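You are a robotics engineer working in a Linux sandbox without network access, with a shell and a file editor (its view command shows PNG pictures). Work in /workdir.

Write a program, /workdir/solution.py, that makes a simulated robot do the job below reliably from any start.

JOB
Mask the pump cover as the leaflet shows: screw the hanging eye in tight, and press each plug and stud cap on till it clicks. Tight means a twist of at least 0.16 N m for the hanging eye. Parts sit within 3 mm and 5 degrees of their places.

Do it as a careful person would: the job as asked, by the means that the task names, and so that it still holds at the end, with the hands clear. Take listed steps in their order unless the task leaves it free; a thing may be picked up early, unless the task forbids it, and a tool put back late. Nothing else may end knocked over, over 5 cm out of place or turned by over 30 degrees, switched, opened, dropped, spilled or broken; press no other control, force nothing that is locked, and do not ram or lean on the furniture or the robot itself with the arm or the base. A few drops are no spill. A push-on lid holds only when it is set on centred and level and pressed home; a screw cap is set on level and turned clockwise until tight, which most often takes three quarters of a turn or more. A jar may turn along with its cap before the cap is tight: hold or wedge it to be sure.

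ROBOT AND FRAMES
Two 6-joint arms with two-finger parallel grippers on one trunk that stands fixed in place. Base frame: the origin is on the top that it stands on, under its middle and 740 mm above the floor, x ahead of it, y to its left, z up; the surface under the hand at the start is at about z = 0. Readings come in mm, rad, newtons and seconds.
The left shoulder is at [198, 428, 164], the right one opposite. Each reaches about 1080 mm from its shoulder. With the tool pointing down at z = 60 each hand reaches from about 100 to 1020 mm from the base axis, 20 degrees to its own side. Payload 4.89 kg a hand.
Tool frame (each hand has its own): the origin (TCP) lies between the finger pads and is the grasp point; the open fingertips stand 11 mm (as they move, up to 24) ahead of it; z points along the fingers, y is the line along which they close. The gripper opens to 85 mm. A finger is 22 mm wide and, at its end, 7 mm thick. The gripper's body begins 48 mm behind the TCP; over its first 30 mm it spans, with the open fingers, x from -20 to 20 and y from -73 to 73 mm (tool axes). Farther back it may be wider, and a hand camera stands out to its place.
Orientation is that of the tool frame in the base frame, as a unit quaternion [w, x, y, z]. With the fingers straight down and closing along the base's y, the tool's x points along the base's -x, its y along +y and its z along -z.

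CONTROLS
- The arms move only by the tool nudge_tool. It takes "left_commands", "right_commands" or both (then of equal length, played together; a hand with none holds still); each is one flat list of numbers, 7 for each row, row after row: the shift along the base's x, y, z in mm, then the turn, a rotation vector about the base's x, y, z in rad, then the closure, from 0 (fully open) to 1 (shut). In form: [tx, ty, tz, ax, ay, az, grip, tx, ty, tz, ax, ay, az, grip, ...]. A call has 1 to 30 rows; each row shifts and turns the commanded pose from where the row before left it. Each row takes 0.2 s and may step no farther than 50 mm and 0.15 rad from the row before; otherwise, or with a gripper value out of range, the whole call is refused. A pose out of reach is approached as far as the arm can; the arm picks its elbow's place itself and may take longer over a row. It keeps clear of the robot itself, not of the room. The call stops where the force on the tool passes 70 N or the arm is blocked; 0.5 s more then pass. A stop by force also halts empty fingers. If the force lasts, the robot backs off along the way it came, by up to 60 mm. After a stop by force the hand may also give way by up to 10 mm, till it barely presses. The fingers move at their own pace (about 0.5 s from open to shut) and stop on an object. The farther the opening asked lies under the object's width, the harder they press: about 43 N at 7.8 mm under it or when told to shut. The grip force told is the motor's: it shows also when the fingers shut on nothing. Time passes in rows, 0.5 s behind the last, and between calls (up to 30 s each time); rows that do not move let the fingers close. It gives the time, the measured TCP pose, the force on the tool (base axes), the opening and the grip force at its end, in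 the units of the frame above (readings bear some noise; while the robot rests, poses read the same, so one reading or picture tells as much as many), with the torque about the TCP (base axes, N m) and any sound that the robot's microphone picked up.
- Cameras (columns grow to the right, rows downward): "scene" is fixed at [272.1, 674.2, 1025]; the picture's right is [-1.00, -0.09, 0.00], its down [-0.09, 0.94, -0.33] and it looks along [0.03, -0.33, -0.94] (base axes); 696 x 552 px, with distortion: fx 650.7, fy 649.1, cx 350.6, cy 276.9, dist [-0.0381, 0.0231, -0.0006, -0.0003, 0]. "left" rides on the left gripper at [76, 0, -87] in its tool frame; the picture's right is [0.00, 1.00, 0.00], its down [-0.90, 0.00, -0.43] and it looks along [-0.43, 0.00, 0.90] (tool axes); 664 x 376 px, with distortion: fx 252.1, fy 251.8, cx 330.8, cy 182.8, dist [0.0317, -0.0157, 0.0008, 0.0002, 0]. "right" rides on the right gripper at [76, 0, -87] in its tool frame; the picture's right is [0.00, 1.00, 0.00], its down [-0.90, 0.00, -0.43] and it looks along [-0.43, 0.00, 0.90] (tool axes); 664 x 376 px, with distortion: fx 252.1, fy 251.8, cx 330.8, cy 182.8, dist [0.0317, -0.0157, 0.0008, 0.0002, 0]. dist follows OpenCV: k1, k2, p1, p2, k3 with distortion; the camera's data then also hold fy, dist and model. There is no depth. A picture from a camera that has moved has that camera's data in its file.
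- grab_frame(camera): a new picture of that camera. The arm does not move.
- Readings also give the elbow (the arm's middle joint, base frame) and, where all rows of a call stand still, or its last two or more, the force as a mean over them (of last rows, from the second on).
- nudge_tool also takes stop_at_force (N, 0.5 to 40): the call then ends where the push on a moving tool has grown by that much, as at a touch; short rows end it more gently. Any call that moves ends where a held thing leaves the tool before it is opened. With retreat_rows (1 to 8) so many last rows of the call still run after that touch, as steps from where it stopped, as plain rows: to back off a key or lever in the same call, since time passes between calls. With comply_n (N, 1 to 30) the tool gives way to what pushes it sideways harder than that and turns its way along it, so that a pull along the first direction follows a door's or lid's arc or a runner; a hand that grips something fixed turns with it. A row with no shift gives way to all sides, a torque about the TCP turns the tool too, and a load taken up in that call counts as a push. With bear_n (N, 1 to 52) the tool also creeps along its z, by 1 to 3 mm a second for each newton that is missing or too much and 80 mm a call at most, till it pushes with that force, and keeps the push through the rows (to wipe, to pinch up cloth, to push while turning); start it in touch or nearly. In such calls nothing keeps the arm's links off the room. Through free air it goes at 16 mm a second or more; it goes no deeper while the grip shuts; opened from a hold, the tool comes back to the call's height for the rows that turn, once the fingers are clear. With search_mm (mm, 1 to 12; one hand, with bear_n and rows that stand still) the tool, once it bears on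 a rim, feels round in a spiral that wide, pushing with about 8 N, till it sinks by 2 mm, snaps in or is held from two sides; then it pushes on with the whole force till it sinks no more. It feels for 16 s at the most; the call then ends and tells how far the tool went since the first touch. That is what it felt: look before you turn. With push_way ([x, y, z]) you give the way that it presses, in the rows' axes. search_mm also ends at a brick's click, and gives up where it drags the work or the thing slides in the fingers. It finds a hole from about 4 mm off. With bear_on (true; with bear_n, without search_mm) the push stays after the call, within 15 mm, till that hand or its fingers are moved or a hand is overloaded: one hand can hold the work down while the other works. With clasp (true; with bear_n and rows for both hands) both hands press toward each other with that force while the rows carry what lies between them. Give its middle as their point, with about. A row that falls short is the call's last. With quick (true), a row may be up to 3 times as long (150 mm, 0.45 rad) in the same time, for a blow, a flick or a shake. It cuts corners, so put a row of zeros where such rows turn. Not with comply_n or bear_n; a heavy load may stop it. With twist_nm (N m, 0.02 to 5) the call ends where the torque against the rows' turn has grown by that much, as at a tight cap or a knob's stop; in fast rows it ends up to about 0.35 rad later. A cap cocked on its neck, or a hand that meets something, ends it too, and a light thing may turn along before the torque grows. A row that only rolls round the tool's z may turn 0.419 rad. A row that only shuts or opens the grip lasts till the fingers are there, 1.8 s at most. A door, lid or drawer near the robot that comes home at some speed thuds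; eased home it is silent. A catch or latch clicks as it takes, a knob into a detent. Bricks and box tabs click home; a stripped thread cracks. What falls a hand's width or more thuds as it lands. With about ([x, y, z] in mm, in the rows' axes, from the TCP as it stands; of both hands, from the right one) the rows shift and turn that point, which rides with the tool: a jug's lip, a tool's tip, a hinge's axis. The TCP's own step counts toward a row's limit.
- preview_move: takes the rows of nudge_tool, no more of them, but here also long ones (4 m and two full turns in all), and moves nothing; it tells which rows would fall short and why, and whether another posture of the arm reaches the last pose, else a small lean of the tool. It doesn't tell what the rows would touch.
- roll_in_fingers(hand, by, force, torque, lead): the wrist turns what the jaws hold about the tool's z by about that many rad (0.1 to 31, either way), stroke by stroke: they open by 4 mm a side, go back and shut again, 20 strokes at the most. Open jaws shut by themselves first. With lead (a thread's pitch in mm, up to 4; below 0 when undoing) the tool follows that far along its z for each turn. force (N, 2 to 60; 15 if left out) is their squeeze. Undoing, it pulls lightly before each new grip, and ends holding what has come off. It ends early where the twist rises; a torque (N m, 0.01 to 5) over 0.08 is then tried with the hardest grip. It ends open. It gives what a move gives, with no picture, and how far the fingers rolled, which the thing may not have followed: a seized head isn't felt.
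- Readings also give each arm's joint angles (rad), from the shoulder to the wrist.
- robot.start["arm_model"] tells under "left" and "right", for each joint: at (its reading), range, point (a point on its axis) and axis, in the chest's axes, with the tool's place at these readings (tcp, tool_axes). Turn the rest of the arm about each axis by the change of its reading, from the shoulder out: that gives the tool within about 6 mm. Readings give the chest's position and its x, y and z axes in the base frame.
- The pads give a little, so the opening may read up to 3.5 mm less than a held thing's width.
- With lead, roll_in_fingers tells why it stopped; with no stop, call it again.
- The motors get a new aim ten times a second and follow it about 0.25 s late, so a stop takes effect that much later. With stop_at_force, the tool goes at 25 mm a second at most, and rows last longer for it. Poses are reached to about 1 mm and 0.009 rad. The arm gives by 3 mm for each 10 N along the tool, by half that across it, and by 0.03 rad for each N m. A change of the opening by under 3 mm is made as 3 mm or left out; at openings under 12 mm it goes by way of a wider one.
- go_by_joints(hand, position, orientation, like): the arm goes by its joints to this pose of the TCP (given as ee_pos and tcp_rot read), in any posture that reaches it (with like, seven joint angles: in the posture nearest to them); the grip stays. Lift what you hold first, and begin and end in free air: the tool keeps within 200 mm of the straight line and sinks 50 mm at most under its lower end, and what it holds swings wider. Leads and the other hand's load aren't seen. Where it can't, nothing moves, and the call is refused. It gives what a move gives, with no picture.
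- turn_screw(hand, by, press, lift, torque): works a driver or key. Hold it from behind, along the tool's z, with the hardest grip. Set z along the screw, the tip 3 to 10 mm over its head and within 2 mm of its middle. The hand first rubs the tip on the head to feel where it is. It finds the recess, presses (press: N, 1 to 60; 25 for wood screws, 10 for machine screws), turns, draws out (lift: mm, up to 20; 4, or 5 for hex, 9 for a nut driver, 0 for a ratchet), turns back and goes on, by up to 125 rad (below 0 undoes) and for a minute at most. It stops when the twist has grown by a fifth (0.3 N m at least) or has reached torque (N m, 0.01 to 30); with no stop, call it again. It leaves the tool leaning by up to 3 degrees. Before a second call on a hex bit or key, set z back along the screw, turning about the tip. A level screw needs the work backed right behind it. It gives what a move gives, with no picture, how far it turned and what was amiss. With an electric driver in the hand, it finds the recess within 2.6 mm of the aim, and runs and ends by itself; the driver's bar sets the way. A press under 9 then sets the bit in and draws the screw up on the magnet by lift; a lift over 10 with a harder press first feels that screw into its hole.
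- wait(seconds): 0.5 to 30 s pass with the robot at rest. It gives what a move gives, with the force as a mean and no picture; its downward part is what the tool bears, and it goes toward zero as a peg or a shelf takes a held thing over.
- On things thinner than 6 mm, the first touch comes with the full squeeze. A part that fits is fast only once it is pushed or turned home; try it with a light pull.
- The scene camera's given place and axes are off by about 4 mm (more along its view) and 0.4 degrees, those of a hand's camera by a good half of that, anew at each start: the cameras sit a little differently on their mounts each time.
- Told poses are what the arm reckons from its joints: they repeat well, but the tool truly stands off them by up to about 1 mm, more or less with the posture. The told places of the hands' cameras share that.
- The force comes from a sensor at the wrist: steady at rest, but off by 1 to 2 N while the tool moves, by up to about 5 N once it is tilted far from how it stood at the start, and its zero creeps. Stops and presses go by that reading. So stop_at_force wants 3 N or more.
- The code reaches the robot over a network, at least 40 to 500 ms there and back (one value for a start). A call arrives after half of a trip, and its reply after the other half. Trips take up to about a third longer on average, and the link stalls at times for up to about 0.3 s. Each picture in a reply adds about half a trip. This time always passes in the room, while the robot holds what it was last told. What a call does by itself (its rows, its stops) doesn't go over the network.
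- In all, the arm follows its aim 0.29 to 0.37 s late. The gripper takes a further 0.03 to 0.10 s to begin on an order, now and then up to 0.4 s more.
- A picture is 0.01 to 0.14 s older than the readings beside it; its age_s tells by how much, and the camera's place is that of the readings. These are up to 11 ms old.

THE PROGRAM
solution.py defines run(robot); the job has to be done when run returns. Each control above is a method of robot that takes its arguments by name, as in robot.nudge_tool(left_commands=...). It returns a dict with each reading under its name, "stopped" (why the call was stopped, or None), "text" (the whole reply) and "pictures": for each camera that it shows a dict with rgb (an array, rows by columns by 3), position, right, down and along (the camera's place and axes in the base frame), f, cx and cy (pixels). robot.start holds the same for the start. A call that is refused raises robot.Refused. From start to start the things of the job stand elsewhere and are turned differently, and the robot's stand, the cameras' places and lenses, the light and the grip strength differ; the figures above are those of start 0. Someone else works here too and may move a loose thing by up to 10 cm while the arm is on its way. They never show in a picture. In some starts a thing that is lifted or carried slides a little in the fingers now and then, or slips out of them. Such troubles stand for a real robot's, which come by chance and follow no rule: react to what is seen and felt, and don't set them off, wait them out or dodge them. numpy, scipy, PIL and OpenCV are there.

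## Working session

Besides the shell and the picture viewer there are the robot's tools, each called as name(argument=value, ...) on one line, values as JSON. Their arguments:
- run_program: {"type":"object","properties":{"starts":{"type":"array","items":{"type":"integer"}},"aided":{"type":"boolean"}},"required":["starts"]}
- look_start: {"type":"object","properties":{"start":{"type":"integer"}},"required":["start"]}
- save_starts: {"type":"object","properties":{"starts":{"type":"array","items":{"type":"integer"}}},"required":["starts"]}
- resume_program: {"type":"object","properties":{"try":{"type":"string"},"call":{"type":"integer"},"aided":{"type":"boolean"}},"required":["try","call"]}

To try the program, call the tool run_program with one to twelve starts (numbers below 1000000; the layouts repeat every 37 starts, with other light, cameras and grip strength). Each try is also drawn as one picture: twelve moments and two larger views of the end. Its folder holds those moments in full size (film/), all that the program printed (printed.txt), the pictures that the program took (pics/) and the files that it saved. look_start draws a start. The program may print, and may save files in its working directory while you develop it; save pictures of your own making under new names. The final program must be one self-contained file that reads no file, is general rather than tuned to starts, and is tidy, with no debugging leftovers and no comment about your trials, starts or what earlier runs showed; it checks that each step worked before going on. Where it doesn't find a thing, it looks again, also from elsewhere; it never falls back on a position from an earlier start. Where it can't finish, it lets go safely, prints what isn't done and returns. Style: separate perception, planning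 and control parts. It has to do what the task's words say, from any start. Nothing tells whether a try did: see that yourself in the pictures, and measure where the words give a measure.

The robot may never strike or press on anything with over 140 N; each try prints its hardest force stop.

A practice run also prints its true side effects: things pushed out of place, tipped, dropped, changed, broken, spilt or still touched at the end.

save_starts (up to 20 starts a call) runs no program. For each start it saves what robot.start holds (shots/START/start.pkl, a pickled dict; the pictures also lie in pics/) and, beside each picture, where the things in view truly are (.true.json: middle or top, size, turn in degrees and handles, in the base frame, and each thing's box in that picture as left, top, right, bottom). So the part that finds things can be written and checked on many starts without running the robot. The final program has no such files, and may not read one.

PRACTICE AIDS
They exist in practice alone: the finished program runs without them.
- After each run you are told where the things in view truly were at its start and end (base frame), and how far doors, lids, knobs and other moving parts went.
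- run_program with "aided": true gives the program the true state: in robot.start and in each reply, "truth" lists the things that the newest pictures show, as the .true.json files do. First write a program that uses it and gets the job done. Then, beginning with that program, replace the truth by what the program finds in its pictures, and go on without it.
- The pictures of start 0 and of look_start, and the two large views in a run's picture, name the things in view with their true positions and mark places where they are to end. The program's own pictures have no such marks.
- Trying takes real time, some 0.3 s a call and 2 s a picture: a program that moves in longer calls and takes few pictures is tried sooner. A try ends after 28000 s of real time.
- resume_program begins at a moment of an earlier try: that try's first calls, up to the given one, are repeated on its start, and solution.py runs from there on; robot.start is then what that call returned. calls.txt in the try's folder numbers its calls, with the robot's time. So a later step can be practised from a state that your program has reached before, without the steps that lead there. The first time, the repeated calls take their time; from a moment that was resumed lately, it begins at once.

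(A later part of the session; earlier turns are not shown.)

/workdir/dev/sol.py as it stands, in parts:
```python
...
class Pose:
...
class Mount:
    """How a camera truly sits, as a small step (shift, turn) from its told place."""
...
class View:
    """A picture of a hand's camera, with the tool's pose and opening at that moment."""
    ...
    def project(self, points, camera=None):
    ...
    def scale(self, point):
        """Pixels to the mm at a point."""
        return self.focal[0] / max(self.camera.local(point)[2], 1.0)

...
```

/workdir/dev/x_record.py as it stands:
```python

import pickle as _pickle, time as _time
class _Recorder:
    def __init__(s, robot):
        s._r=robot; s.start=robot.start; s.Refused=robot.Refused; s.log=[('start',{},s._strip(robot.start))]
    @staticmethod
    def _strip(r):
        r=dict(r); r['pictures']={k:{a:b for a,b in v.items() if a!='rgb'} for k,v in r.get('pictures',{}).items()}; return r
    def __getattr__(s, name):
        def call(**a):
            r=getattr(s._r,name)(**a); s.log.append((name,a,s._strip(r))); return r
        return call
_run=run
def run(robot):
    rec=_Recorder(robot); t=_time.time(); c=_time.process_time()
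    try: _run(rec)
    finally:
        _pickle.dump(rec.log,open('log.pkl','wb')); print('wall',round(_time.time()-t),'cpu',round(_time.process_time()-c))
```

run_program(starts=[13,14,15,16,17,18,19,20,21,23,24,25], aided=true)

```text
start 13: the program ran to its end; ended at 58 s after 33 calls; force stops 0; side effects: none; picture: runs/018_start13/film.png
truly, at the start (base frame, mm): pump cover middle [247.0, 247.0, 25.0], turned -135.0 degrees; large plug middle [338.0, 535.0, 17.0], turned 55.0 degrees; small plug middle [333.0, 121.0, 7.0], turned 25.0 degrees; small plug middle [438.0, 300.0, 7.0], turned -76.0 degrees; stud cap middle [76.0, 21.0, 7.0], turned -130.0 degrees; stud cap middle [173.0, 26.0, 7.0], turned 129.0 degrees; stud cap middle [127.0, -24.0, 7.0], turned 54.0 degrees; stud cap middle [146.0, 285.0, 7.0], turned 9.0 degrees; hanging eye middle [383.0, 224.0, 8.0], turned 118.0 degrees; leaflet middle [483.0, 39.0, 133.0], turned -143.0 degrees; plug block middle [396.0, 410.0, 11.0], turned -135.0 degrees
truly, at the end (base frame, mm): pump cover middle [247.0, 247.0, 25.0], turned -135.0 degrees; large plug middle [338.0, 535.0, 17.0], turned 55.0 degrees; small plug middle [333.0, 121.0, 7.0], turned 25.0 degrees; small plug middle [438.0, 300.0, 7.0], turned -76.0 degrees; stud cap middle [95.0, -2.0, 7.0], turned 64.0 degrees; stud cap middle [173.0, 26.0, 7.0], turned 129.0 degrees; stud cap middle [127.0, -24.0, 7.0], turned 54.0 degrees; stud cap middle [146.0, 285.0, 7.0], turned 9.0 degrees; hanging eye middle [383.0, 224.0, 8.0], turned 118.0 degrees; peg board middle [64.0, 121.0, 11.0], turned -129.0 degrees; leaflet middle [483.0, 39.0, 133.0], turned -143.0 degrees
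wall 82 cpu 1

start 14: the program ran to its end; ended at 50 s after 33 calls; force stops 0; side effects: none; picture: runs/018_start14/film.png
truly, at the start (base frame, mm): pump cover middle [222.0, -316.0, 25.0], turned 128.0 degrees; large plug middle [315.0, -134.0, 17.0], turned 114.0 degrees; small plug middle [381.0, -234.0, 7.0], turned 1.0 degrees; stud cap middle [320.0, -448.0, 7.0], turned 153.0 degrees; stud cap middle [397.0, -492.0, 19.0], turned 80.0 degrees; stud cap middle [504.0, -371.0, 7.0], turned 85.0 degrees; stud cap middle [518.0, -418.0, 7.0], turned 133.0 degrees; hanging eye middle [205.0, -49.0, 8.0], turned -81.0 degrees; leaflet middle [577.0, -149.0, 133.0], turned -37.0 degrees; peg board middle [424.0, -478.0, 11.0], turned -48.0 degrees
truly, at the end (base frame, mm): pump cover middle [222.0, -316.0, 25.0], turned 128.0 degrees; large plug middle [315.0, -134.0, 17.0], turned 114.0 degrees; small plug middle [381.0, -234.0, 7.0], turned 1.0 degrees; small plug middle [52.0, -224.0, 7.0], turned 23.0 degrees; stud cap middle [320.0, -448.0, 7.0], turned 153.0 degrees; stud cap middle [397.0, -492.0, 19.0], turned 80.0 degrees; stud cap middle [504.0, -371.0, 7.0], turned 85.0 degrees; stud cap middle [518.0, -418.0, 7.0], turned 133.0 degrees; hanging eye middle [205.0, -49.0, 8.0], turned -81.0 degrees; peg board middle [424.0, -478.0, 11.0], turned -48.0 degrees
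wall 75 cpu 1

start 15: the program ran to its end; ended at 56 s after 33 calls; force stops 0; side effects: none; picture: runs/018_start15/film.png
truly, at the start (base frame, mm): pump cover middle [283.0, 283.0, 25.0], turned -135.0 degrees; large plug middle [249.0, 523.0, 17.0], turned -80.0 degrees; small plug middle [445.0, 530.0, 7.0], turned -88.0 degrees; small plug middle [523.0, 550.0, 7.0], turned 13.0 degrees; stud cap middle [242.0, 382.0, 7.0], turned -121.0 degrees; stud cap middle [337.0, 171.0, 7.0], turned -73.0 degrees; stud cap middle [161.0, 328.0, 7.0], turned 177.0 degrees; hanging eye middle [552.0, 386.0, 8.0], turned -43.0 degrees; leaflet middle [494.0, 60.0, 133.0], turned -144.0 degrees; peg board middle [84.0, 154.0, 11.0], turned -161.0 degrees
truly, at the end (base frame, mm): pump cover middle [283.0, 283.0, 25.0], turned -135.0 degrees; large plug middle [229.0, 543.0, 17.0], turned -77.0 degrees; small plug middle [445.0, 530.0, 7.0], turned -88.0 degrees; small plug middle [523.0, 550.0, 7.0], turned 13.0 degrees; stud cap middle [242.0, 382.0, 7.0], turned -121.0 degrees; stud cap middle [16.0, 84.0, 7.0], turned 24.0 degrees; stud cap middle [337.0, 171.0, 7.0], turned -73.0 degrees; stud cap middle [161.0, 328.0, 7.0], turned 177.0 degrees; hanging eye middle [552.0, 386.0, 8.0], turned -43.0 degrees; plug block middle [463.0, 407.0, 11.0], turned -131.0 degrees; peg board middle [84.0, 154.0, 11.0], turned -161.0 degrees; leaflet middle [494.0, 60.0, 133.0], turned -144.0 degrees
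wall 84 cpu 1

start 16: the program ran to its end; ended at 50 s after 33 calls; force stops 0; side effects: none; picture: runs/018_start16/film.png
truly, at the start (base frame, mm): pump cover middle [285.0, 254.0, 25.0], turned -139.0 degrees; large plug middle [510.0, 576.0, 17.0], turned 74.0 degrees; small plug middle [417.0, 604.0, 7.0], turned 172.0 degrees; small plug middle [497.0, 364.0, 7.0], turned -11.0 degrees; stud cap middle [452.0, 332.0, 7.0], turned -109.0 degrees; stud cap middle [122.0, 85.0, 19.0], turned 136.0 degrees; stud cap middle [62.0, 258.0, 7.0], turned -120.0 degrees; stud cap middle [76.0, 153.0, 19.0], turned -172.0 degrees; hanging eye middle [549.0, 451.0, 8.0], turned -30.0 degrees; plug block middle [431.0, 446.0, 11.0], turned -135.0 degrees; leaflet middle [535.0, 196.0, 133.0], turned -141.0 degrees; peg board middle [83.0, 121.0, 11.0], turned -139.0 degrees
truly, at the end (base frame, mm): pump cover middle [285.0, 254.0, 25.0], turned -139.0 degrees; large plug middle [510.0, 576.0, 17.0], turned 74.0 degrees; small plug middle [417.0, 604.0, 7.0], turned 172.0 degrees; small plug middle [497.0, 364.0, 7.0], turned -11.0 degrees; stud cap middle [452.0, 332.0, 7.0], turned -109.0 degrees; stud cap middle [122.0, 85.0, 19.0], turned 136.0 degrees; stud cap middle [62.0, 258.0, 7.0], turned -120.0 degrees; stud cap middle [76.0, 153.0, 19.0], turned -172.0 degrees; hanging eye middle [549.0, 451.0, 8.0], turned -30.0 degrees; peg board middle [83.0, 121.0, 11.0], turned -139.0 degrees; plug block middle [431.0, 446.0, 11.0], turned -135.0 degrees; leaflet middle [535.0, 196.0, 133.0], turned -141.0 degrees
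wall 79 cpu 1

start 17: the program ran to its end; ended at 46 s after 33 calls; force stops 0; side effects: none; picture: runs/018_start17/film.png
truly, at the start (base frame, mm): pump cover middle [296.0, -211.0, 25.0], turned -42.0 degrees; large plug middle [164.0, 137.0, 17.0], turned -148.0 degrees; small plug middle [4.0, -181.0, 7.0], turned -160.0 degrees; small plug middle [185.0, -345.0, 7.0], turned -130.0 degrees; stud cap middle [413.0, -447.0, 7.0], turned 139.0 degrees; stud cap middle [457.0, -317.0, 19.0], turned 35.0 degrees; stud cap middle [364.0, -381.0, 7.0], turned 170.0 degrees; stud cap middle [342.0, -429.0, 7.0], turned 156.0 degrees; hanging eye middle [139.0, -131.0, 8.0], turned -33.0 degrees; leaflet middle [527.0, 4.0, 133.0], turned -45.0 degrees; plug block middle [179.0, -26.0, 11.0], turned -51.0 degrees; peg board middle [468.0, -370.0, 11.0], turned -35.0 degrees
truly, at the end (base frame, mm): pump cover middle [296.0, -211.0, 25.0], turned -42.0 degrees; large plug middle [164.0, 137.0, 17.0], turned -148.0 degrees; small plug middle [4.0, -181.0, 7.0], turned -160.0 degrees; small plug middle [185.0, -345.0, 7.0], turned -130.0 degrees; stud cap middle [413.0, -447.0, 7.0], turned 139.0 degrees; stud cap middle [457.0, -317.0, 19.0], turned 35.0 degrees; stud cap middle [364.0, -381.0, 7.0], turned 170.0 degrees; stud cap middle [342.0, -429.0, 7.0], turned 156.0 degrees; hanging eye middle [139.0, -131.0, 8.0], turned -33.0 degrees; peg board middle [468.0, -370.0, 11.0], turned -35.0 degrees; leaflet middle [527.0, 4.0, 133.0], turned -45.0 degrees; plug block middle [179.0, -26.0, 11.0], turned -51.0 degrees
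wall 71 cpu 1

start 18: the program ran to its end; ended at 57 s after 33 calls; force stops 0; side effects: none; picture: runs/018_start18/film.png
truly, at the start (base frame, mm): pump cover middle [283.0, 283.0, 25.0], turned -135.0 degrees; large plug middle [476.0, 333.0, 17.0], turned 95.0 degrees; small plug middle [627.0, 448.0, 7.0], turned -16.0 degrees; small plug middle [255.0, 470.0, 7.0], turned -12.0 degrees; stud cap middle [170.0, 9.0, 7.0], turned 45.0 degrees; stud cap middle [136.0, 83.0, 12.0], turned -88.0 degrees; stud cap middle [227.0, 373.0, 7.0], turned 15.0 degrees; hanging eye middle [358.0, 201.0, 8.0], turned 118.0 degrees; plug block middle [431.0, 446.0, 11.0], turned -135.0 degrees; leaflet middle [445.0, 66.0, 133.0], turned -133.0 degrees
truly, at the end (base frame, mm): pump cover middle [283.0, 283.0, 25.0], turned -135.0 degrees; large plug middle [476.0, 333.0, 17.0], turned 95.0 degrees; small plug middle [627.0, 448.0, 7.0], turned -16.0 degrees; small plug middle [255.0, 470.0, 7.0], turned -12.0 degrees; stud cap middle [74.0, 152.0, 19.0], turned -44.0 degrees; stud cap middle [170.0, 9.0, 7.0], turned 45.0 degrees; stud cap middle [136.0, 83.0, 12.0], turned -88.0 degrees; stud cap middle [227.0, 373.0, 7.0], turned 15.0 degrees; hanging eye middle [358.0, 201.0, 8.0], turned 118.0 degrees; peg board middle [86.0, 136.0, 11.0], turned -137.0 degrees; leaflet middle [445.0, 66.0, 133.0], turned -133.0 degrees
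wall 86 cpu 1

start 19: the program ran to its end; ended at 43 s after 32 calls; force stops 0; side effects: none; picture: runs/018_start19/film.png
truly, at the start (base frame, mm): pump cover middle [264.0, 214.0, 25.0], turned 138.0 degrees; large plug middle [435.0, 268.0, 17.0], turned 115.0 degrees; small plug middle [400.0, 601.0, 7.0], turned -15.0 degrees; small plug middle [616.0, 455.0, 7.0], turned 156.0 degrees; stud cap middle [240.0, 76.0, 7.0], turned 35.0 degrees; stud cap middle [249.0, 390.0, 7.0], turned 56.0 degrees; hanging eye middle [462.0, 478.0, 8.0], turned 36.0 degrees; leaflet middle [440.0, -5.0, 133.0], turned -122.0 degrees
truly, at the end (base frame, mm): pump cover middle [264.0, 214.0, 25.0], turned 138.0 degrees; large plug middle [435.0, 268.0, 17.0], turned 115.0 degrees; small plug middle [400.0, 601.0, 7.0], turned -15.0 degrees; small plug middle [616.0, 455.0, 7.0], turned 156.0 degrees; stud cap middle [240.0, 76.0, 7.0], turned 35.0 degrees; stud cap middle [23.0, 191.0, 7.0], turned 154.0 degrees; stud cap middle [249.0, 390.0, 7.0], turned 56.0 degrees; stud cap middle [85.0, 40.0, 7.0], turned -150.0 degrees; hanging eye middle [462.0, 478.0, 8.0], turned 36.0 degrees; peg board middle [124.0, 138.0, 11.0], turned -135.0 degrees; leaflet middle [440.0, -5.0, 133.0], turned -122.0 degrees; plug block middle [397.0, 426.0, 11.0], turned -144.0 degrees
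wall 70 cpu 1

start 20: the program ran to its end; ended at 52 s after 33 calls; force stops 0; side effects: none; picture: runs/018_start20/film.png
truly, at the start (base frame, mm): pump cover middle [329.0, 231.0, 25.0], turned -144.0 degrees; large plug middle [316.0, 551.0, 17.0], turned -44.0 degrees; small plug middle [213.0, 393.0, 7.0], turned -73.0 degrees; small plug middle [495.0, 343.0, 7.0], turned -72.0 degrees; stud cap middle [31.0, 219.0, 7.0], turned -23.0 degrees; stud cap middle [148.0, 319.0, 7.0], turned 104.0 degrees; stud cap middle [172.0, 98.0, 7.0], turned -48.0 degrees; hanging eye middle [316.0, 422.0, 8.0], turned 50.0 degrees; leaflet middle [511.0, 93.0, 133.0], turned -131.0 degrees; peg board middle [86.0, 112.0, 11.0], turned -135.0 degrees
truly, at the end (base frame, mm): pump cover middle [329.0, 231.0, 25.0], turned -144.0 degrees; large plug middle [316.0, 551.0, 17.0], turned -44.0 degrees; small plug middle [213.0, 393.0, 7.0], turned -73.0 degrees; small plug middle [495.0, 343.0, 7.0], turned -72.0 degrees; stud cap middle [31.0, 219.0, 7.0], turned -23.0 degrees; stud cap middle [148.0, 319.0, 7.0], turned 104.0 degrees; stud cap middle [172.0, 98.0, 7.0], turned -48.0 degrees; stud cap middle [164.0, 61.0, 7.0], turned 146.0 degrees; hanging eye middle [316.0, 422.0, 8.0], turned 50.0 degrees; peg board middle [86.0, 112.0, 11.0], turned -135.0 degrees
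wall 77 cpu 1

start 21: the program ran to its end; ended at 53 s after 33 calls; force stops 0; side effects: none; picture: runs/018_start21/film.png
truly, at the start (base frame, mm): pump cover middle [316.0, 203.0, 25.0], turned 149.0 degrees; large plug middle [277.0, 403.0, 17.0], turned 15.0 degrees; small plug middle [502.0, 199.0, 7.0], turned 74.0 degrees; small plug middle [540.0, 448.0, 7.0], turned 17.0 degrees; stud cap middle [119.0, 204.0, 7.0], turned 159.0 degrees; stud cap middle [219.0, 28.0, 7.0], turned -171.0 degrees; stud cap middle [105.0, -56.0, 7.0], turned -104.0 degrees; stud cap middle [195.0, 299.0, 7.0], turned -43.0 degrees; hanging eye middle [488.0, 289.0, 8.0], turned 84.0 degrees; leaflet middle [497.0, -11.0, 133.0], turned -138.0 degrees; plug block middle [431.0, 375.0, 11.0], turned -135.0 degrees; peg board middle [135.0, 116.0, 11.0], turned -137.0 degrees
truly, at the end (base frame, mm): pump cover middle [316.0, 203.0, 25.0], turned 149.0 degrees; large plug middle [277.0, 403.0, 17.0], turned 15.0 degrees; small plug middle [502.0, 199.0, 7.0], turned 74.0 degrees; small plug middle [540.0, 448.0, 7.0], turned 17.0 degrees; stud cap middle [119.0, 204.0, 7.0], turned 159.0 degrees; stud cap middle [219.0, 28.0, 7.0], turned -171.0 degrees; stud cap middle [105.0, -56.0, 7.0], turned -104.0 degrees; stud cap middle [195.0, 299.0, 7.0], turned -43.0 degrees; hanging eye middle [488.0, 289.0, 8.0], turned 84.0 degrees; peg board middle [135.0, 116.0, 11.0], turned -137.0 degrees; leaflet middle [497.0, -11.0, 133.0], turned -138.0 degrees; plug block middle [431.0, 375.0, 11.0], turned -135.0 degrees
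wall 75 cpu 1

start 23: the program crashed; ended at 21 s after 15 calls; force stops 0; side effects: none; picture: runs/018_start23/film.png
truly, at the start (base frame, mm): pump cover middle [296.0, 248.0, 25.0], turned -131.0 degrees; large plug middle [504.0, 337.0, 17.0], turned 21.0 degrees; small plug middle [201.0, 401.0, 7.0], turned -117.0 degrees; small plug middle [575.0, 400.0, 7.0], turned 131.0 degrees; stud cap middle [110.0, 259.0, 7.0], turned -115.0 degrees; stud cap middle [197.0, 69.0, 7.0], turned -132.0 degrees; stud cap middle [162.0, 110.0, 7.0], turned 28.0 degrees; hanging eye middle [273.0, 422.0, 8.0], turned 50.0 degrees; leaflet middle [565.0, 152.0, 133.0], turned -137.0 degrees; plug block middle [431.0, 446.0, 11.0], turned -135.0 degrees
truly, at the end (base frame, mm): pump cover middle [296.0, 248.0, 25.0], turned -131.0 degrees; large plug middle [504.0, 337.0, 17.0], turned 21.0 degrees; small plug middle [201.0, 401.0, 7.0], turned -117.0 degrees; small plug middle [575.0, 400.0, 7.0], turned 131.0 degrees; stud cap middle [110.0, 259.0, 7.0], turned -115.0 degrees; stud cap middle [22.0, 169.0, 19.0], turned -45.0 degrees; stud cap middle [197.0, 69.0, 7.0], turned -132.0 degrees; stud cap middle [162.0, 110.0, 7.0], turned 28.0 degrees; hanging eye middle [273.0, 422.0, 8.0], turned 50.0 degrees; peg board middle [66.0, 138.0, 11.0], turned -112.0 degrees; leaflet middle [565.0, 152.0, 133.0], turned -137.0 degrees; plug block middle [431.0, 446.0, 11.0], turned -135.0 degrees
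wall 26 cpu 0
Traceback (most recent call last):
  File "solution.py", line 747, in run
    try: _run(rec)
         ~~~~^^^^^
  File "solution.py", line 730, in run
    near.follow(sp.route(near.joints,g)); near.look()
    ~~~~~~~~~~~^^^^^^^^^^^^^^^^^^^^^^^^^
  File "solution.py", line 690, in follow
    raise Failure(stop)
<run_path>.Failure: out of reach

start 24: the program ran to its end; ended at 56 s after 33 calls; force stops 0; side effects: none; picture: runs/018_start24/film.png
truly, at the start (base frame, mm): pump cover middle [281.0, 325.0, 25.0], turned -52.0 degrees; large plug middle [183.0, 500.0, 17.0], turned -165.0 degrees; small plug middle [612.0, 322.0, 7.0], turned -116.0 degrees; small plug middle [274.0, 117.0, 7.0], turned 61.0 degrees; stud cap middle [53.0, 169.0, 7.0], turned 5.0 degrees; stud cap middle [186.0, 28.0, 7.0], turned -173.0 degrees; stud cap middle [83.0, 233.0, 7.0], turned 20.0 degrees; stud cap middle [385.0, 209.0, 7.0], turned -65.0 degrees; hanging eye middle [579.0, 493.0, 8.0], turned -7.0 degrees; leaflet middle [486.0, 32.0, 133.0], turned -132.0 degrees; plug block middle [487.0, 455.0, 11.0], turned -134.0 degrees; peg board middle [133.0, 124.0, 11.0], turned -118.0 degrees
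truly, at the end (base frame, mm): pump cover middle [281.0, 325.0, 25.0], turned -52.0 degrees; large plug middle [183.0, 500.0, 17.0], turned -165.0 degrees; small plug middle [612.0, 322.0, 7.0], turned -116.0 degrees; small plug middle [274.0, 117.0, 7.0], turned 61.0 degrees; stud cap middle [53.0, 169.0, 7.0], turned 5.0 degrees; stud cap middle [186.0, 28.0, 7.0], turned -173.0 degrees; stud cap middle [83.0, 233.0, 7.0], turned 20.0 degrees; stud cap middle [385.0, 209.0, 7.0], turned -65.0 degrees; hanging eye middle [579.0, 493.0, 8.0], turned -7.0 degrees; peg board middle [133.0, 124.0, 11.0], turned -118.0 degrees; leaflet middle [486.0, 32.0, 133.0], turned -132.0 degrees
wall 82 cpu 1

start 25: the program ran to its end; ended at 47 s after 32 calls; force stops 0; side effects: none; picture: runs/018_start25/film.png
truly, at the start (base frame, mm): pump cover middle [343.0, 174.0, 25.0], turned 48.0 degrees; large plug middle [242.0, 452.0, 17.0], turned -106.0 degrees; small plug middle [390.0, 369.0, 7.0], turned 2.0 degrees; small plug middle [285.0, 302.0, 7.0], turned 113.0 degrees; stud cap middle [207.0, 8.0, 7.0], turned -80.0 degrees; stud cap middle [255.0, 54.0, 7.0], turned 28.0 degrees; stud cap middle [245.0, 347.0, 7.0], turned -131.0 degrees; hanging eye middle [574.0, 424.0, 8.0], turned 81.0 degrees; leaflet middle [467.0, 11.0, 133.0], turned -137.0 degrees; plug block middle [514.0, 340.0, 11.0], turned -143.0 degrees
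truly, at the end (base frame, mm): pump cover middle [343.0, 174.0, 25.0], turned 48.0 degrees; large plug middle [242.0, 452.0, 17.0], turned -106.0 degrees; small plug middle [390.0, 369.0, 7.0], turned 2.0 degrees; small plug middle [285.0, 302.0, 7.0], turned 113.0 degrees; stud cap middle [103.0, -55.0, 7.0], turned -94.0 degrees; stud cap middle [207.0, 8.0, 7.0], turned -80.0 degrees; stud cap middle [255.0, 54.0, 7.0], turned 28.0 degrees; stud cap middle [245.0, 347.0, 7.0], turned -131.0 degrees; hanging eye middle [574.0, 424.0, 8.0], turned 81.0 degrees; peg board middle [124.0, 67.0, 11.0], turned -135.0 degrees; leaflet middle [467.0, 11.0, 133.0], turned -137.0 degrees; plug block middle [514.0, 340.0, 11.0], turned -143.0 degrees
wall 71 cpu 1
```

run_program(starts=[26,27,28,29,30,32,33,34,35,36], aided=true)

```text
start 26: the program ran to its end; ended at 47 s after 33 calls; force stops 0; side effects: none; picture: runs/019_start26/film.png
truly, at the start (base frame, mm): pump cover middle [307.0, -200.0, 25.0], turned -44.0 degrees; large plug middle [-24.0, -233.0, 17.0], turned 60.0 degrees; small plug middle [115.0, -281.0, 7.0], turned 44.0 degrees; small plug middle [212.0, 75.0, 7.0], turned 39.0 degrees; stud cap middle [531.0, -333.0, 7.0], turned -3.0 degrees; stud cap middle [448.0, -283.0, 7.0], turned 145.0 degrees; stud cap middle [558.0, -400.0, 7.0], turned 154.0 degrees; stud cap middle [324.0, -405.0, 7.0], turned 57.0 degrees; hanging eye middle [235.0, -36.0, 8.0], turned 15.0 degrees; leaflet middle [587.0, -95.0, 133.0], turned -48.0 degrees; peg board middle [428.0, -371.0, 11.0], turned -45.0 degrees
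truly, at the end (base frame, mm): pump cover middle [307.0, -200.0, 25.0], turned -44.0 degrees; large plug middle [-24.0, -233.0, 17.0], turned 60.0 degrees; small plug middle [115.0, -281.0, 7.0], turned 44.0 degrees; small plug middle [212.0, 75.0, 7.0], turned 39.0 degrees; stud cap middle [531.0, -333.0, 7.0], turned -3.0 degrees; stud cap middle [448.0, -283.0, 7.0], turned 145.0 degrees; stud cap middle [558.0, -400.0, 7.0], turned 154.0 degrees; stud cap middle [324.0, -405.0, 7.0], turned 57.0 degrees; hanging eye middle [235.0, -36.0, 8.0], turned 15.0 degrees; peg board middle [428.0, -371.0, 11.0], turned -45.0 degrees; leaflet middle [587.0, -95.0, 133.0], turned -48.0 degrees; plug block middle [120.0, -64.0, 11.0], turned -45.0 degrees
wall 71 cpu 1

start 27: the program ran to its end; ended at 47 s after 32 calls; force stops 0; side effects: none; picture: runs/019_start27/film.png
truly, at the start (base frame, mm): pump cover middle [279.0, -217.0, 25.0], turned -48.0 degrees; large plug middle [-50.0, -95.0, 17.0], turned 33.0 degrees; small plug middle [132.0, -266.0, 7.0], turned -74.0 degrees; small plug middle [42.0, -267.0, 7.0], turned -26.0 degrees; stud cap middle [218.0, -328.0, 7.0], turned -66.0 degrees; stud cap middle [381.0, -171.0, 7.0], turned -48.0 degrees; stud cap middle [401.0, -382.0, 19.0], turned 36.0 degrees; stud cap middle [473.0, -250.0, 7.0], turned 135.0 degrees; hanging eye middle [290.0, -54.0, 8.0], turned 11.0 degrees; leaflet middle [472.0, 8.0, 133.0], turned -41.0 degrees; peg board middle [380.0, -448.0, 11.0], turned -71.0 degrees
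truly, at the end (base frame, mm): pump cover middle [279.0, -217.0, 25.0], turned -48.0 degrees; large plug middle [-50.0, -95.0, 17.0], turned 33.0 degrees; small plug middle [132.0, -266.0, 7.0], turned -74.0 degrees; small plug middle [42.0, -267.0, 7.0], turned -26.0 degrees; stud cap middle [218.0, -328.0, 7.0], turned -66.0 degrees; stud cap middle [381.0, -171.0, 7.0], turned -48.0 degrees; stud cap middle [401.0, -382.0, 19.0], turned 36.0 degrees; stud cap middle [473.0, -250.0, 7.0], turned 135.0 degrees; hanging eye middle [290.0, -54.0, 8.0], turned 11.0 degrees; peg board middle [380.0, -448.0, 11.0], turned -71.0 degrees; plug block middle [120.0, -64.0, 11.0], turned -45.0 degrees; leaflet middle [472.0, 8.0, 133.0], turned -41.0 degrees
wall 73 cpu 1

start 28: the program ran to its end; ended at 47 s after 32 calls; force stops 0; side effects: none; picture: runs/019_start28/film.png
truly, at the start (base frame, mm): pump cover middle [275.0, 219.0, 25.0], turned 134.0 degrees; large plug middle [424.0, 297.0, 17.0], turned -112.0 degrees; small plug middle [355.0, 465.0, 7.0], turned 133.0 degrees; small plug middle [337.0, 324.0, 7.0], turned -85.0 degrees; stud cap middle [199.0, 46.0, 7.0], turned -178.0 degrees; stud cap middle [256.0, 448.0, 7.0], turned -31.0 degrees; stud cap middle [211.0, 100.0, 7.0], turned -14.0 degrees; hanging eye middle [497.0, 326.0, 8.0], turned 48.0 degrees; leaflet middle [582.0, 162.0, 133.0], turned -138.0 degrees; plug block middle [500.0, 431.0, 11.0], turned -136.0 degrees
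truly, at the end (base frame, mm): pump cover middle [275.0, 219.0, 25.0], turned 134.0 degrees; large plug middle [424.0, 297.0, 17.0], turned -112.0 degrees; small plug middle [355.0, 465.0, 7.0], turned 133.0 degrees; small plug middle [337.0, 324.0, 7.0], turned -85.0 degrees; stud cap middle [105.0, 233.0, 7.0], turned -74.0 degrees; stud cap middle [199.0, 46.0, 7.0], turned -178.0 degrees; stud cap middle [256.0, 448.0, 7.0], turned -31.0 degrees; stud cap middle [211.0, 100.0, 7.0], turned -14.0 degrees; hanging eye middle [497.0, 326.0, 8.0], turned 48.0 degrees; peg board middle [124.0, 138.0, 11.0], turned -135.0 degrees; leaflet middle [582.0, 162.0, 133.0], turned -138.0 degrees
wall 71 cpu 1

start 29: the program ran to its end; ended at 58 s after 32 calls; force stops 0; side effects: none; picture: runs/019_start29/film.png
truly, at the start (base frame, mm): pump cover middle [283.0, -212.0, 25.0], turned -45.0 degrees; large plug middle [92.0, 60.0, 17.0], turned 34.0 degrees; small plug middle [73.0, -264.0, 7.0], turned 45.0 degrees; small plug middle [10.0, -186.0, 7.0], turned 143.0 degrees; stud cap middle [411.0, -295.0, 7.0], turned 75.0 degrees; stud cap middle [349.0, -424.0, 7.0], turned -120.0 degrees; stud cap middle [267.0, -346.0, 7.0], turned 124.0 degrees; stud cap middle [400.0, -181.0, 7.0], turned -142.0 degrees; hanging eye middle [210.0, -2.0, 8.0], turned -18.0 degrees; leaflet middle [559.0, -93.0, 133.0], turned -51.0 degrees; peg board middle [436.0, -389.0, 11.0], turned -25.0 degrees; plug block middle [149.0, -64.0, 11.0], turned -40.0 degrees
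truly, at the end (base frame, mm): pump cover middle [283.0, -212.0, 25.0], turned -45.0 degrees; large plug middle [92.0, 60.0, 17.0], turned 34.0 degrees; small plug middle [73.0, -264.0, 7.0], turned 45.0 degrees; small plug middle [10.0, -186.0, 7.0], turned 143.0 degrees; stud cap middle [411.0, -295.0, 7.0], turned 75.0 degrees; stud cap middle [349.0, -424.0, 7.0], turned -120.0 degrees; stud cap middle [400.0, -181.0, 7.0], turned -142.0 degrees; hanging eye middle [210.0, -2.0, 8.0], turned -18.0 degrees; leaflet middle [559.0, -93.0, 133.0], turned -51.0 degrees; peg board middle [436.0, -389.0, 11.0], turned -25.0 degrees; plug block middle [149.0, -64.0, 11.0], turned -40.0 degrees
wall 80 cpu 1

start 30: the program ran to its end; ended at 51 s after 33 calls; force stops 0; side effects: none; picture: runs/019_start30/film.png
truly, at the start (base frame, mm): pump cover middle [282.0, 283.0, 25.0], turned -32.0 degrees; large plug middle [525.0, 307.0, 17.0], turned -1.0 degrees; small plug middle [592.0, 449.0, 7.0], turned 20.0 degrees; small plug middle [340.0, 436.0, 7.0], turned -5.0 degrees; stud cap middle [107.0, 166.0, 19.0], turned -67.0 degrees; stud cap middle [305.0, 71.0, 7.0], turned -12.0 degrees; stud cap middle [242.0, 8.0, 7.0], turned -21.0 degrees; stud cap middle [159.0, 93.0, 19.0], turned 10.0 degrees; hanging eye middle [477.0, 517.0, 8.0], turned -135.0 degrees; leaflet middle [548.0, 56.0, 133.0], turned -134.0 degrees; plug block middle [467.0, 410.0, 11.0], turned -135.0 degrees; peg board middle [109.0, 141.0, 11.0], turned -171.0 degrees
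truly, at the end (base frame, mm): pump cover middle [282.0, 283.0, 25.0], turned -32.0 degrees; large plug middle [525.0, 307.0, 17.0], turned -1.0 degrees; small plug middle [592.0, 449.0, 7.0], turned 20.0 degrees; small plug middle [340.0, 436.0, 7.0], turned -5.0 degrees; stud cap middle [107.0, 166.0, 19.0], turned -67.0 degrees; stud cap middle [305.0, 71.0, 7.0], turned -12.0 degrees; stud cap middle [242.0, 8.0, 7.0], turned -21.0 degrees; stud cap middle [159.0, 93.0, 19.0], turned 10.0 degrees; hanging eye middle [477.0, 517.0, 8.0], turned -135.0 degrees; peg board middle [109.0, 141.0, 11.0], turned -171.0 degrees; leaflet middle [548.0, 56.0, 133.0], turned -134.0 degrees; plug block middle [467.0, 410.0, 11.0], turned -135.0 degrees
wall 76 cpu 1

start 32: the program ran to its end; ended at 48 s after 32 calls; force stops 0; side effects: none; picture: runs/019_start32/film.png
truly, at the start (base frame, mm): pump cover middle [281.0, 216.0, 25.0], turned -139.0 degrees; large plug middle [568.0, 458.0, 17.0], turned -136.0 degrees; small plug middle [367.0, 564.0, 7.0], turned -49.0 degrees; small plug middle [351.0, 118.0, 7.0], turned -156.0 degrees; stud cap middle [173.0, 151.0, 7.0], turned -119.0 degrees; stud cap middle [193.0, 301.0, 7.0], turned -83.0 degrees; stud cap middle [135.0, 231.0, 7.0], turned 0.0 degrees; hanging eye middle [331.0, 471.0, 8.0], turned 89.0 degrees; leaflet middle [515.0, 32.0, 133.0], turned -124.0 degrees; plug block middle [390.0, 403.0, 11.0], turned -140.0 degrees
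truly, at the end (base frame, mm): pump cover middle [281.0, 216.0, 25.0], turned -139.0 degrees; large plug middle [568.0, 458.0, 17.0], turned -136.0 degrees; small plug middle [367.0, 564.0, 7.0], turned -49.0 degrees; small plug middle [351.0, 118.0, 7.0], turned -156.0 degrees; stud cap middle [173.0, 151.0, 7.0], turned -119.0 degrees; stud cap middle [98.0, -25.0, 7.0], turned 144.0 degrees; stud cap middle [193.0, 301.0, 7.0], turned -83.0 degrees; stud cap middle [135.0, 231.0, 7.0], turned 0.0 degrees; hanging eye middle [331.0, 471.0, 8.0], turned 89.0 degrees; peg board middle [85.0, 95.0, 11.0], turned -133.0 degrees; plug block middle [390.0, 403.0, 11.0], turned -140.0 degrees; leaflet middle [515.0, 32.0, 133.0], turned -124.0 degrees
wall 71 cpu 1

start 33: the program ran to its end; ended at 43 s after 32 calls; force stops 0; side effects: none; picture: runs/019_start33/film.png
truly, at the start (base frame, mm): pump cover middle [283.0, 212.0, 25.0], turned -135.0 degrees; large plug middle [581.0, 332.0, 17.0], turned 143.0 degrees; small plug middle [371.0, 99.0, 7.0], turned 160.0 degrees; small plug middle [408.0, 163.0, 7.0], turned -164.0 degrees; stud cap middle [236.0, 302.0, 7.0], turned 117.0 degrees; stud cap middle [143.0, -23.0, 7.0], turned 23.0 degrees; stud cap middle [105.0, 107.0, 19.0], turned -61.0 degrees; hanging eye middle [532.0, 301.0, 8.0], turned -44.0 degrees; leaflet middle [491.0, -27.0, 133.0], turned -138.0 degrees; plug block middle [431.0, 375.0, 11.0], turned -135.0 degrees; peg board middle [124.0, 67.0, 11.0], turned -135.0 degrees
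truly, at the end (base frame, mm): pump cover middle [283.0, 212.0, 25.0], turned -135.0 degrees; large plug middle [581.0, 332.0, 17.0], turned 143.0 degrees; small plug middle [371.0, 99.0, 7.0], turned 160.0 degrees; small plug middle [408.0, 163.0, 7.0], turned -164.0 degrees; stud cap middle [236.0, 302.0, 7.0], turned 117.0 degrees; stud cap middle [81.0, 155.0, 7.0], turned 2.0 degrees; stud cap middle [143.0, -23.0, 7.0], turned 23.0 degrees; stud cap middle [105.0, 107.0, 19.0], turned -61.0 degrees; hanging eye middle [532.0, 301.0, 8.0], turned -44.0 degrees; peg board middle [124.0, 67.0, 11.0], turned -135.0 degrees; plug block middle [431.0, 375.0, 11.0], turned -135.0 degrees
wall 67 cpu 1

start 34: the program ran to its end; ended at 47 s after 32 calls; force stops 0; side effects: none; picture: runs/019_start34/film.png
truly, at the start (base frame, mm): pump cover middle [278.0, -207.0, 25.0], turned -41.0 degrees; small plug middle [170.0, -344.0, 7.0], turned 65.0 degrees; small plug middle [114.0, -226.0, 7.0], turned 139.0 degrees; stud cap middle [451.0, -216.0, 7.0], turned 1.0 degrees; stud cap middle [289.0, -382.0, 7.0], turned -56.0 degrees; stud cap middle [457.0, -428.0, 19.0], turned 175.0 degrees; stud cap middle [534.0, -313.0, 7.0], turned 1.0 degrees; hanging eye middle [271.0, -56.0, 8.0], turned 143.0 degrees; leaflet middle [430.0, 16.0, 133.0], turned -51.0 degrees; peg board middle [408.0, -445.0, 11.0], turned -34.0 degrees; plug block middle [120.0, -64.0, 11.0], turned -45.0 degrees
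truly, at the end (base frame, mm): pump cover middle [278.0, -207.0, 25.0], turned -41.0 degrees; large plug middle [-2.0, -136.0, 17.0], turned 158.0 degrees; small plug middle [170.0, -344.0, 7.0], turned 65.0 degrees; small plug middle [114.0, -226.0, 7.0], turned 139.0 degrees; stud cap middle [451.0, -216.0, 7.0], turned 1.0 degrees; stud cap middle [289.0, -382.0, 7.0], turned -56.0 degrees; stud cap middle [457.0, -428.0, 19.0], turned 175.0 degrees; stud cap middle [534.0, -313.0, 7.0], turned 1.0 degrees; hanging eye middle [271.0, -56.0, 8.0], turned 143.0 degrees; peg board middle [408.0, -445.0, 11.0], turned -34.0 degrees
wall 70 cpu 1

start 35: the program ran to its end; ended at 54 s after 32 calls; force stops 0; side effects: none; picture: runs/019_start35/film.png
truly, at the start (base frame, mm): pump cover middle [252.0, -183.0, 25.0], turned 51.0 degrees; large plug middle [92.0, -133.0, 17.0], turned 42.0 degrees; small plug middle [253.0, -374.0, 7.0], turned 111.0 degrees; small plug middle [414.0, -215.0, 7.0], turned 142.0 degrees; stud cap middle [304.0, -433.0, 7.0], turned -100.0 degrees; stud cap middle [418.0, -342.0, 19.0], turned -78.0 degrees; stud cap middle [379.0, -261.0, 7.0], turned 124.0 degrees; stud cap middle [340.0, -443.0, 7.0], turned -40.0 degrees; hanging eye middle [81.0, 79.0, 8.0], turned 100.0 degrees; leaflet middle [489.0, -23.0, 133.0], turned -43.0 degrees; plug block middle [165.0, 31.0, 11.0], turned -45.0 degrees; peg board middle [479.0, -326.0, 11.0], turned -19.0 degrees
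truly, at the end (base frame, mm): pump cover middle [252.0, -183.0, 25.0], turned 51.0 degrees; large plug middle [92.0, -133.0, 17.0], turned 42.0 degrees; small plug middle [253.0, -374.0, 7.0], turned 111.0 degrees; small plug middle [414.0, -215.0, 7.0], turned 142.0 degrees; stud cap middle [304.0, -433.0, 7.0], turned -100.0 degrees; stud cap middle [418.0, -342.0, 19.0], turned -78.0 degrees; stud cap middle [379.0, -261.0, 7.0], turned 124.0 degrees; stud cap middle [340.0, -443.0, 7.0], turned -40.0 degrees; hanging eye middle [81.0, 79.0, 8.0], turned 100.0 degrees; peg board middle [479.0, -326.0, 11.0], turned -19.0 degrees; leaflet middle [489.0, -23.0, 133.0], turned -43.0 degrees; plug block middle [165.0, 31.0, 11.0], turned -45.0 degrees
wall 79 cpu 1

start 36: the program ran to its end; ended at 44 s after 33 calls; force stops 0; side effects: none; picture: runs/019_start36/film.png
truly, at the start (base frame, mm): pump cover middle [293.0, 218.0, 25.0], turned -139.0 degrees; large plug middle [445.0, 550.0, 17.0], turned 52.0 degrees; small plug middle [502.0, 526.0, 7.0], turned 86.0 degrees; small plug middle [534.0, 309.0, 7.0], turned 137.0 degrees; stud cap middle [374.0, 144.0, 7.0], turned -112.0 degrees; stud cap middle [199.0, 34.0, 7.0], turned -73.0 degrees; stud cap middle [213.0, 15.0, 7.0], turned 20.0 degrees; hanging eye middle [368.0, 446.0, 8.0], turned -149.0 degrees; leaflet middle [571.0, 57.0, 133.0], turned -125.0 degrees; plug block middle [431.0, 375.0, 11.0], turned -135.0 degrees; peg board middle [130.0, 68.0, 11.0], turned -116.0 degrees
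truly, at the end (base frame, mm): pump cover middle [293.0, 218.0, 25.0], turned -139.0 degrees; large plug middle [445.0, 550.0, 17.0], turned 52.0 degrees; small plug middle [502.0, 526.0, 7.0], turned 86.0 degrees; small plug middle [534.0, 309.0, 7.0], turned 137.0 degrees; stud cap middle [374.0, 144.0, 7.0], turned -112.0 degrees; stud cap middle [199.0, 34.0, 7.0], turned -73.0 degrees; stud cap middle [206.0, 293.0, 7.0], turned -41.0 degrees; stud cap middle [213.0, 15.0, 7.0], turned 20.0 degrees; hanging eye middle [368.0, 446.0, 8.0], turned -149.0 degrees; plug block middle [431.0, 375.0, 11.0], turned -135.0 degrees; peg board middle [130.0, 68.0, 11.0], turned -116.0 degrees; leaflet middle [571.0, 57.0, 133.0], turned -125.0 degrees
wall 65 cpu 1
```

```bash
cd /workdir
cat > dev/data.py <<'EOF'
import pickle,glob,cv2,numpy as np,sys
sys.path.insert(0,'/workdir/dev')
import sol
from sol import *
np.set_printoptions(precision=2,suppress=True,linewidth=170)
def load(d):
    log=pickle.load(open(d+'/log.pkl','rb')); files=[f for f in sorted(glob.glob(d+'/pics/*.png'),key=lambda f:int(f.split('/')[-1].split('_')[0])) if '/000_' not in f]; k=0
    for n,a,r in log:
        for c,p in r['pictures'].items():
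            if n=='start': f=f'{d}/pics/000_{c}.png'
            else: f=files[k]; k+=1
            p['rgb']=cv2.imread(f)[...,::-1].copy()
    return log
def views_of(log):
    V=[]; m={'left':Mount(),'right':Mount()}
    for n,a,r in log:
        if 'left_ee_pos' in r: last=r
        if n=='grab_frame':
            s=a['camera']; P=Pose(np.array(last[s+'_ee_pos']),Rotation.from_quat(np.roll(last[s+'_tcp_rot'],-1)).as_matrix())
            v=View(r['pictures'][s],m[s],P,last[s+'_gripper_width']); v.truth=r.get('truth',[]); v.side=s; V.append(v)
    return V
RUNS={int(d.split('start')[1]):d for d in sorted(glob.glob('/workdir/runs/01[6-9]_start*'))}
IDS=sorted(RUNS)
def data(i):
    log=load(RUNS[i]); V=views_of(log); T={}
    for v in V[:5][::-1]:
        for t in v.truth: T[(t['name'],tuple(t['centre']))]=t
    return log,V,list(T.values())
def named(T,n): return [t for t in T if t['name']==n]
def sheet(ims,cols,out='/workdir/tmp/a.png'):
    h=max(i.shape[0] for i in ims); w=max(i.shape[1] for i in ims)
    ims=[np.pad(i if i.ndim==3 else np.dstack([i]*3),((0,h-i.shape[0]),(0,w-i.shape[1]),(0,0))) for i in ims]
    while len(ims)%cols: ims.append(np.zeros_like(ims[0]))
    cv2.imwrite(out,np.vstack([np.hstack(ims[r:r+cols]) for r in range(0,len(ims),cols)])[...,::-1].clip(0,255).astype(np.uint8))
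def crop(v,p,half=45,size=240,pts=None):
    s=v.scale(p)*half; c=v.project(p); k=size/2/s
    M=np.array([[k,0,size/2-k*c[0]],[0,k,size/2-k*c[1]]]); im=cv2.warpAffine(v.rgb,M,(size,size),flags=cv2.INTER_CUBIC)
    if pts is not None:
        for u in v.project(pts)@M[:,:2].T+M[:,2]: cv2.circle(im,tuple(np.round(u).astype(int).tolist()),0,(255,255,0),2 if size>300 else 1)
    return im
EOF
python3 - <<'EOF'
import sys; sys.path.insert(0,'/workdir/dev')
from data import *
log,V,T=data(23)
n,a,r=log[-1]; print(r['text'][:900]); print(np.array(a['left_commands']).reshape(-1,7))
print(log[-3][2]['left_joint angles'])
ims=[]
for i in [0,1,2,3,4,5,6,7,12,19,22,27]:
    log,V,T=data(i); e=np.array(named(T,'hanging eye')[0]['centre'],float)
    ims+= [crop(v,e,40,200) for v in V[9:12]]
sheet(ims,9)
print(T[0])
EOF
```

```text
time: 20.7
left_ee_pos: [217.9, 155.3, 84.4]
left_tcp_rot: [0.009, 0.918, 0.051, 0.392]
left_ft_force: [0.8, 2.8, -2.6]
left_moment: [-0.3, -0.17, -0.29]
left_gripper_width: 85.3
left_grip_force: 0.1
left_joint angles: [1.115, 0.07, 0.0, 2.777, 3.25, 2.288, -2.068]
left_elbow: [67.1, 389.9, 587.9]
left hand out of reach, approached as far as the arm can: row 20 (row 20: the arm would meet the robot's body; short by 10.0 mm and 0.105 rad)
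right_ee_pos: [75.8, -214.9, 636.0]
right_tcp_rot: [-0.003, -0.037, 0.999, -0.001]
right_ft_force: [0.3, 0.4, -0.3]
right_moment: [-0.04, 0.05, 0.01]
right_gripper_width: 85.3
right_grip_force: 0.0
right_joint angles: [0.782, -0.4, 0.0, 1.004, 0.599, 1.569, 0.71]
right_elbow: [-62.1, -532.1, 556.1]
left joints allow a turn about the tool's z of: [0.873, -5.061]
chest position: [-0.0, 0.1, 164.1]
chest axes: [[1.0, 0.0, 0.0], [0.0, 1.0, 0.0], [0.0, 0.0, 1
[[ -1.23  -4.84  -7.93  -0.    -0.03  -0.13   0.  ]
 [ -1.52  -4.99  -7.2    0.    -0.03  -0.13   0.  ]
 [ -1.86  -5.12  -6.44   0.    -0.03  -0.13   0.  ]
 [ -2.26  -5.21  -5.66   0.01  -0.03  -0.13   0.  ]
 [ -2.7   -5.26  -4.86   0.01  -0.03  -0.13   0.  ]
 [ -3.19  -5.26  -4.05   0.01  -0.03  -0.13   0.  ]
 [ -3.73  -5.2   -3.21   0.02  -0.03  -0.13   0.  ]
 [ -4.3   -5.08  -2.36   0.02  -0.03  -0.13   0.  ]
 [ -4.92  -4.88  -1.49   0.02  -0.03  -0.13   0.  ]
 [ -5.56  -4.59  -0.61   0.03  -0.03  -0.13   0.  ]
 [ -6.23  -4.22   0.29   0.03  -0.03  -0.12   0.  ]
 [ -6.92  -3.74   1.2    0.03  -0.03  -0.12   0.  ]
 [ -7.62  -3.14   2.13   0.04  -0.03  -0.12   0.  ]
 [ -9.48  -3.83  -2.38   0.05  -0.02  -0.13   0.  ]
 [-10.13  -2.95  -1.46   0.06  -0.03  -0.13   0.  ]
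 [-10.7   -1.97  -0.49   0.06  -0.03  -0.12   0.  ]
 [-11.18  -0.91   0.51   0.06  -0.03  -0.12   0.  ]
 [-11.56   0.24   1.55   0.06  -0.04  -0.12   0.  ]
 [-11.82   1.46   2.64   0.07  -0.04  -0.12   0.  ]
 [-11.96   2.75   3.76   0.07  -0.04  -0.11   0.  ]]
[0.264, -0.094, 0.0, 2.21, 1.812, 1.644, -0.243]
{'name': 'pump cover', 'centre': [279.0, -217.0, 25.0], 'size': [220.0, 150.0, 50.0], 'yaw': -48.0, 'tilt': 0, 'foot_top_z': [0.0, 50.0]}
```

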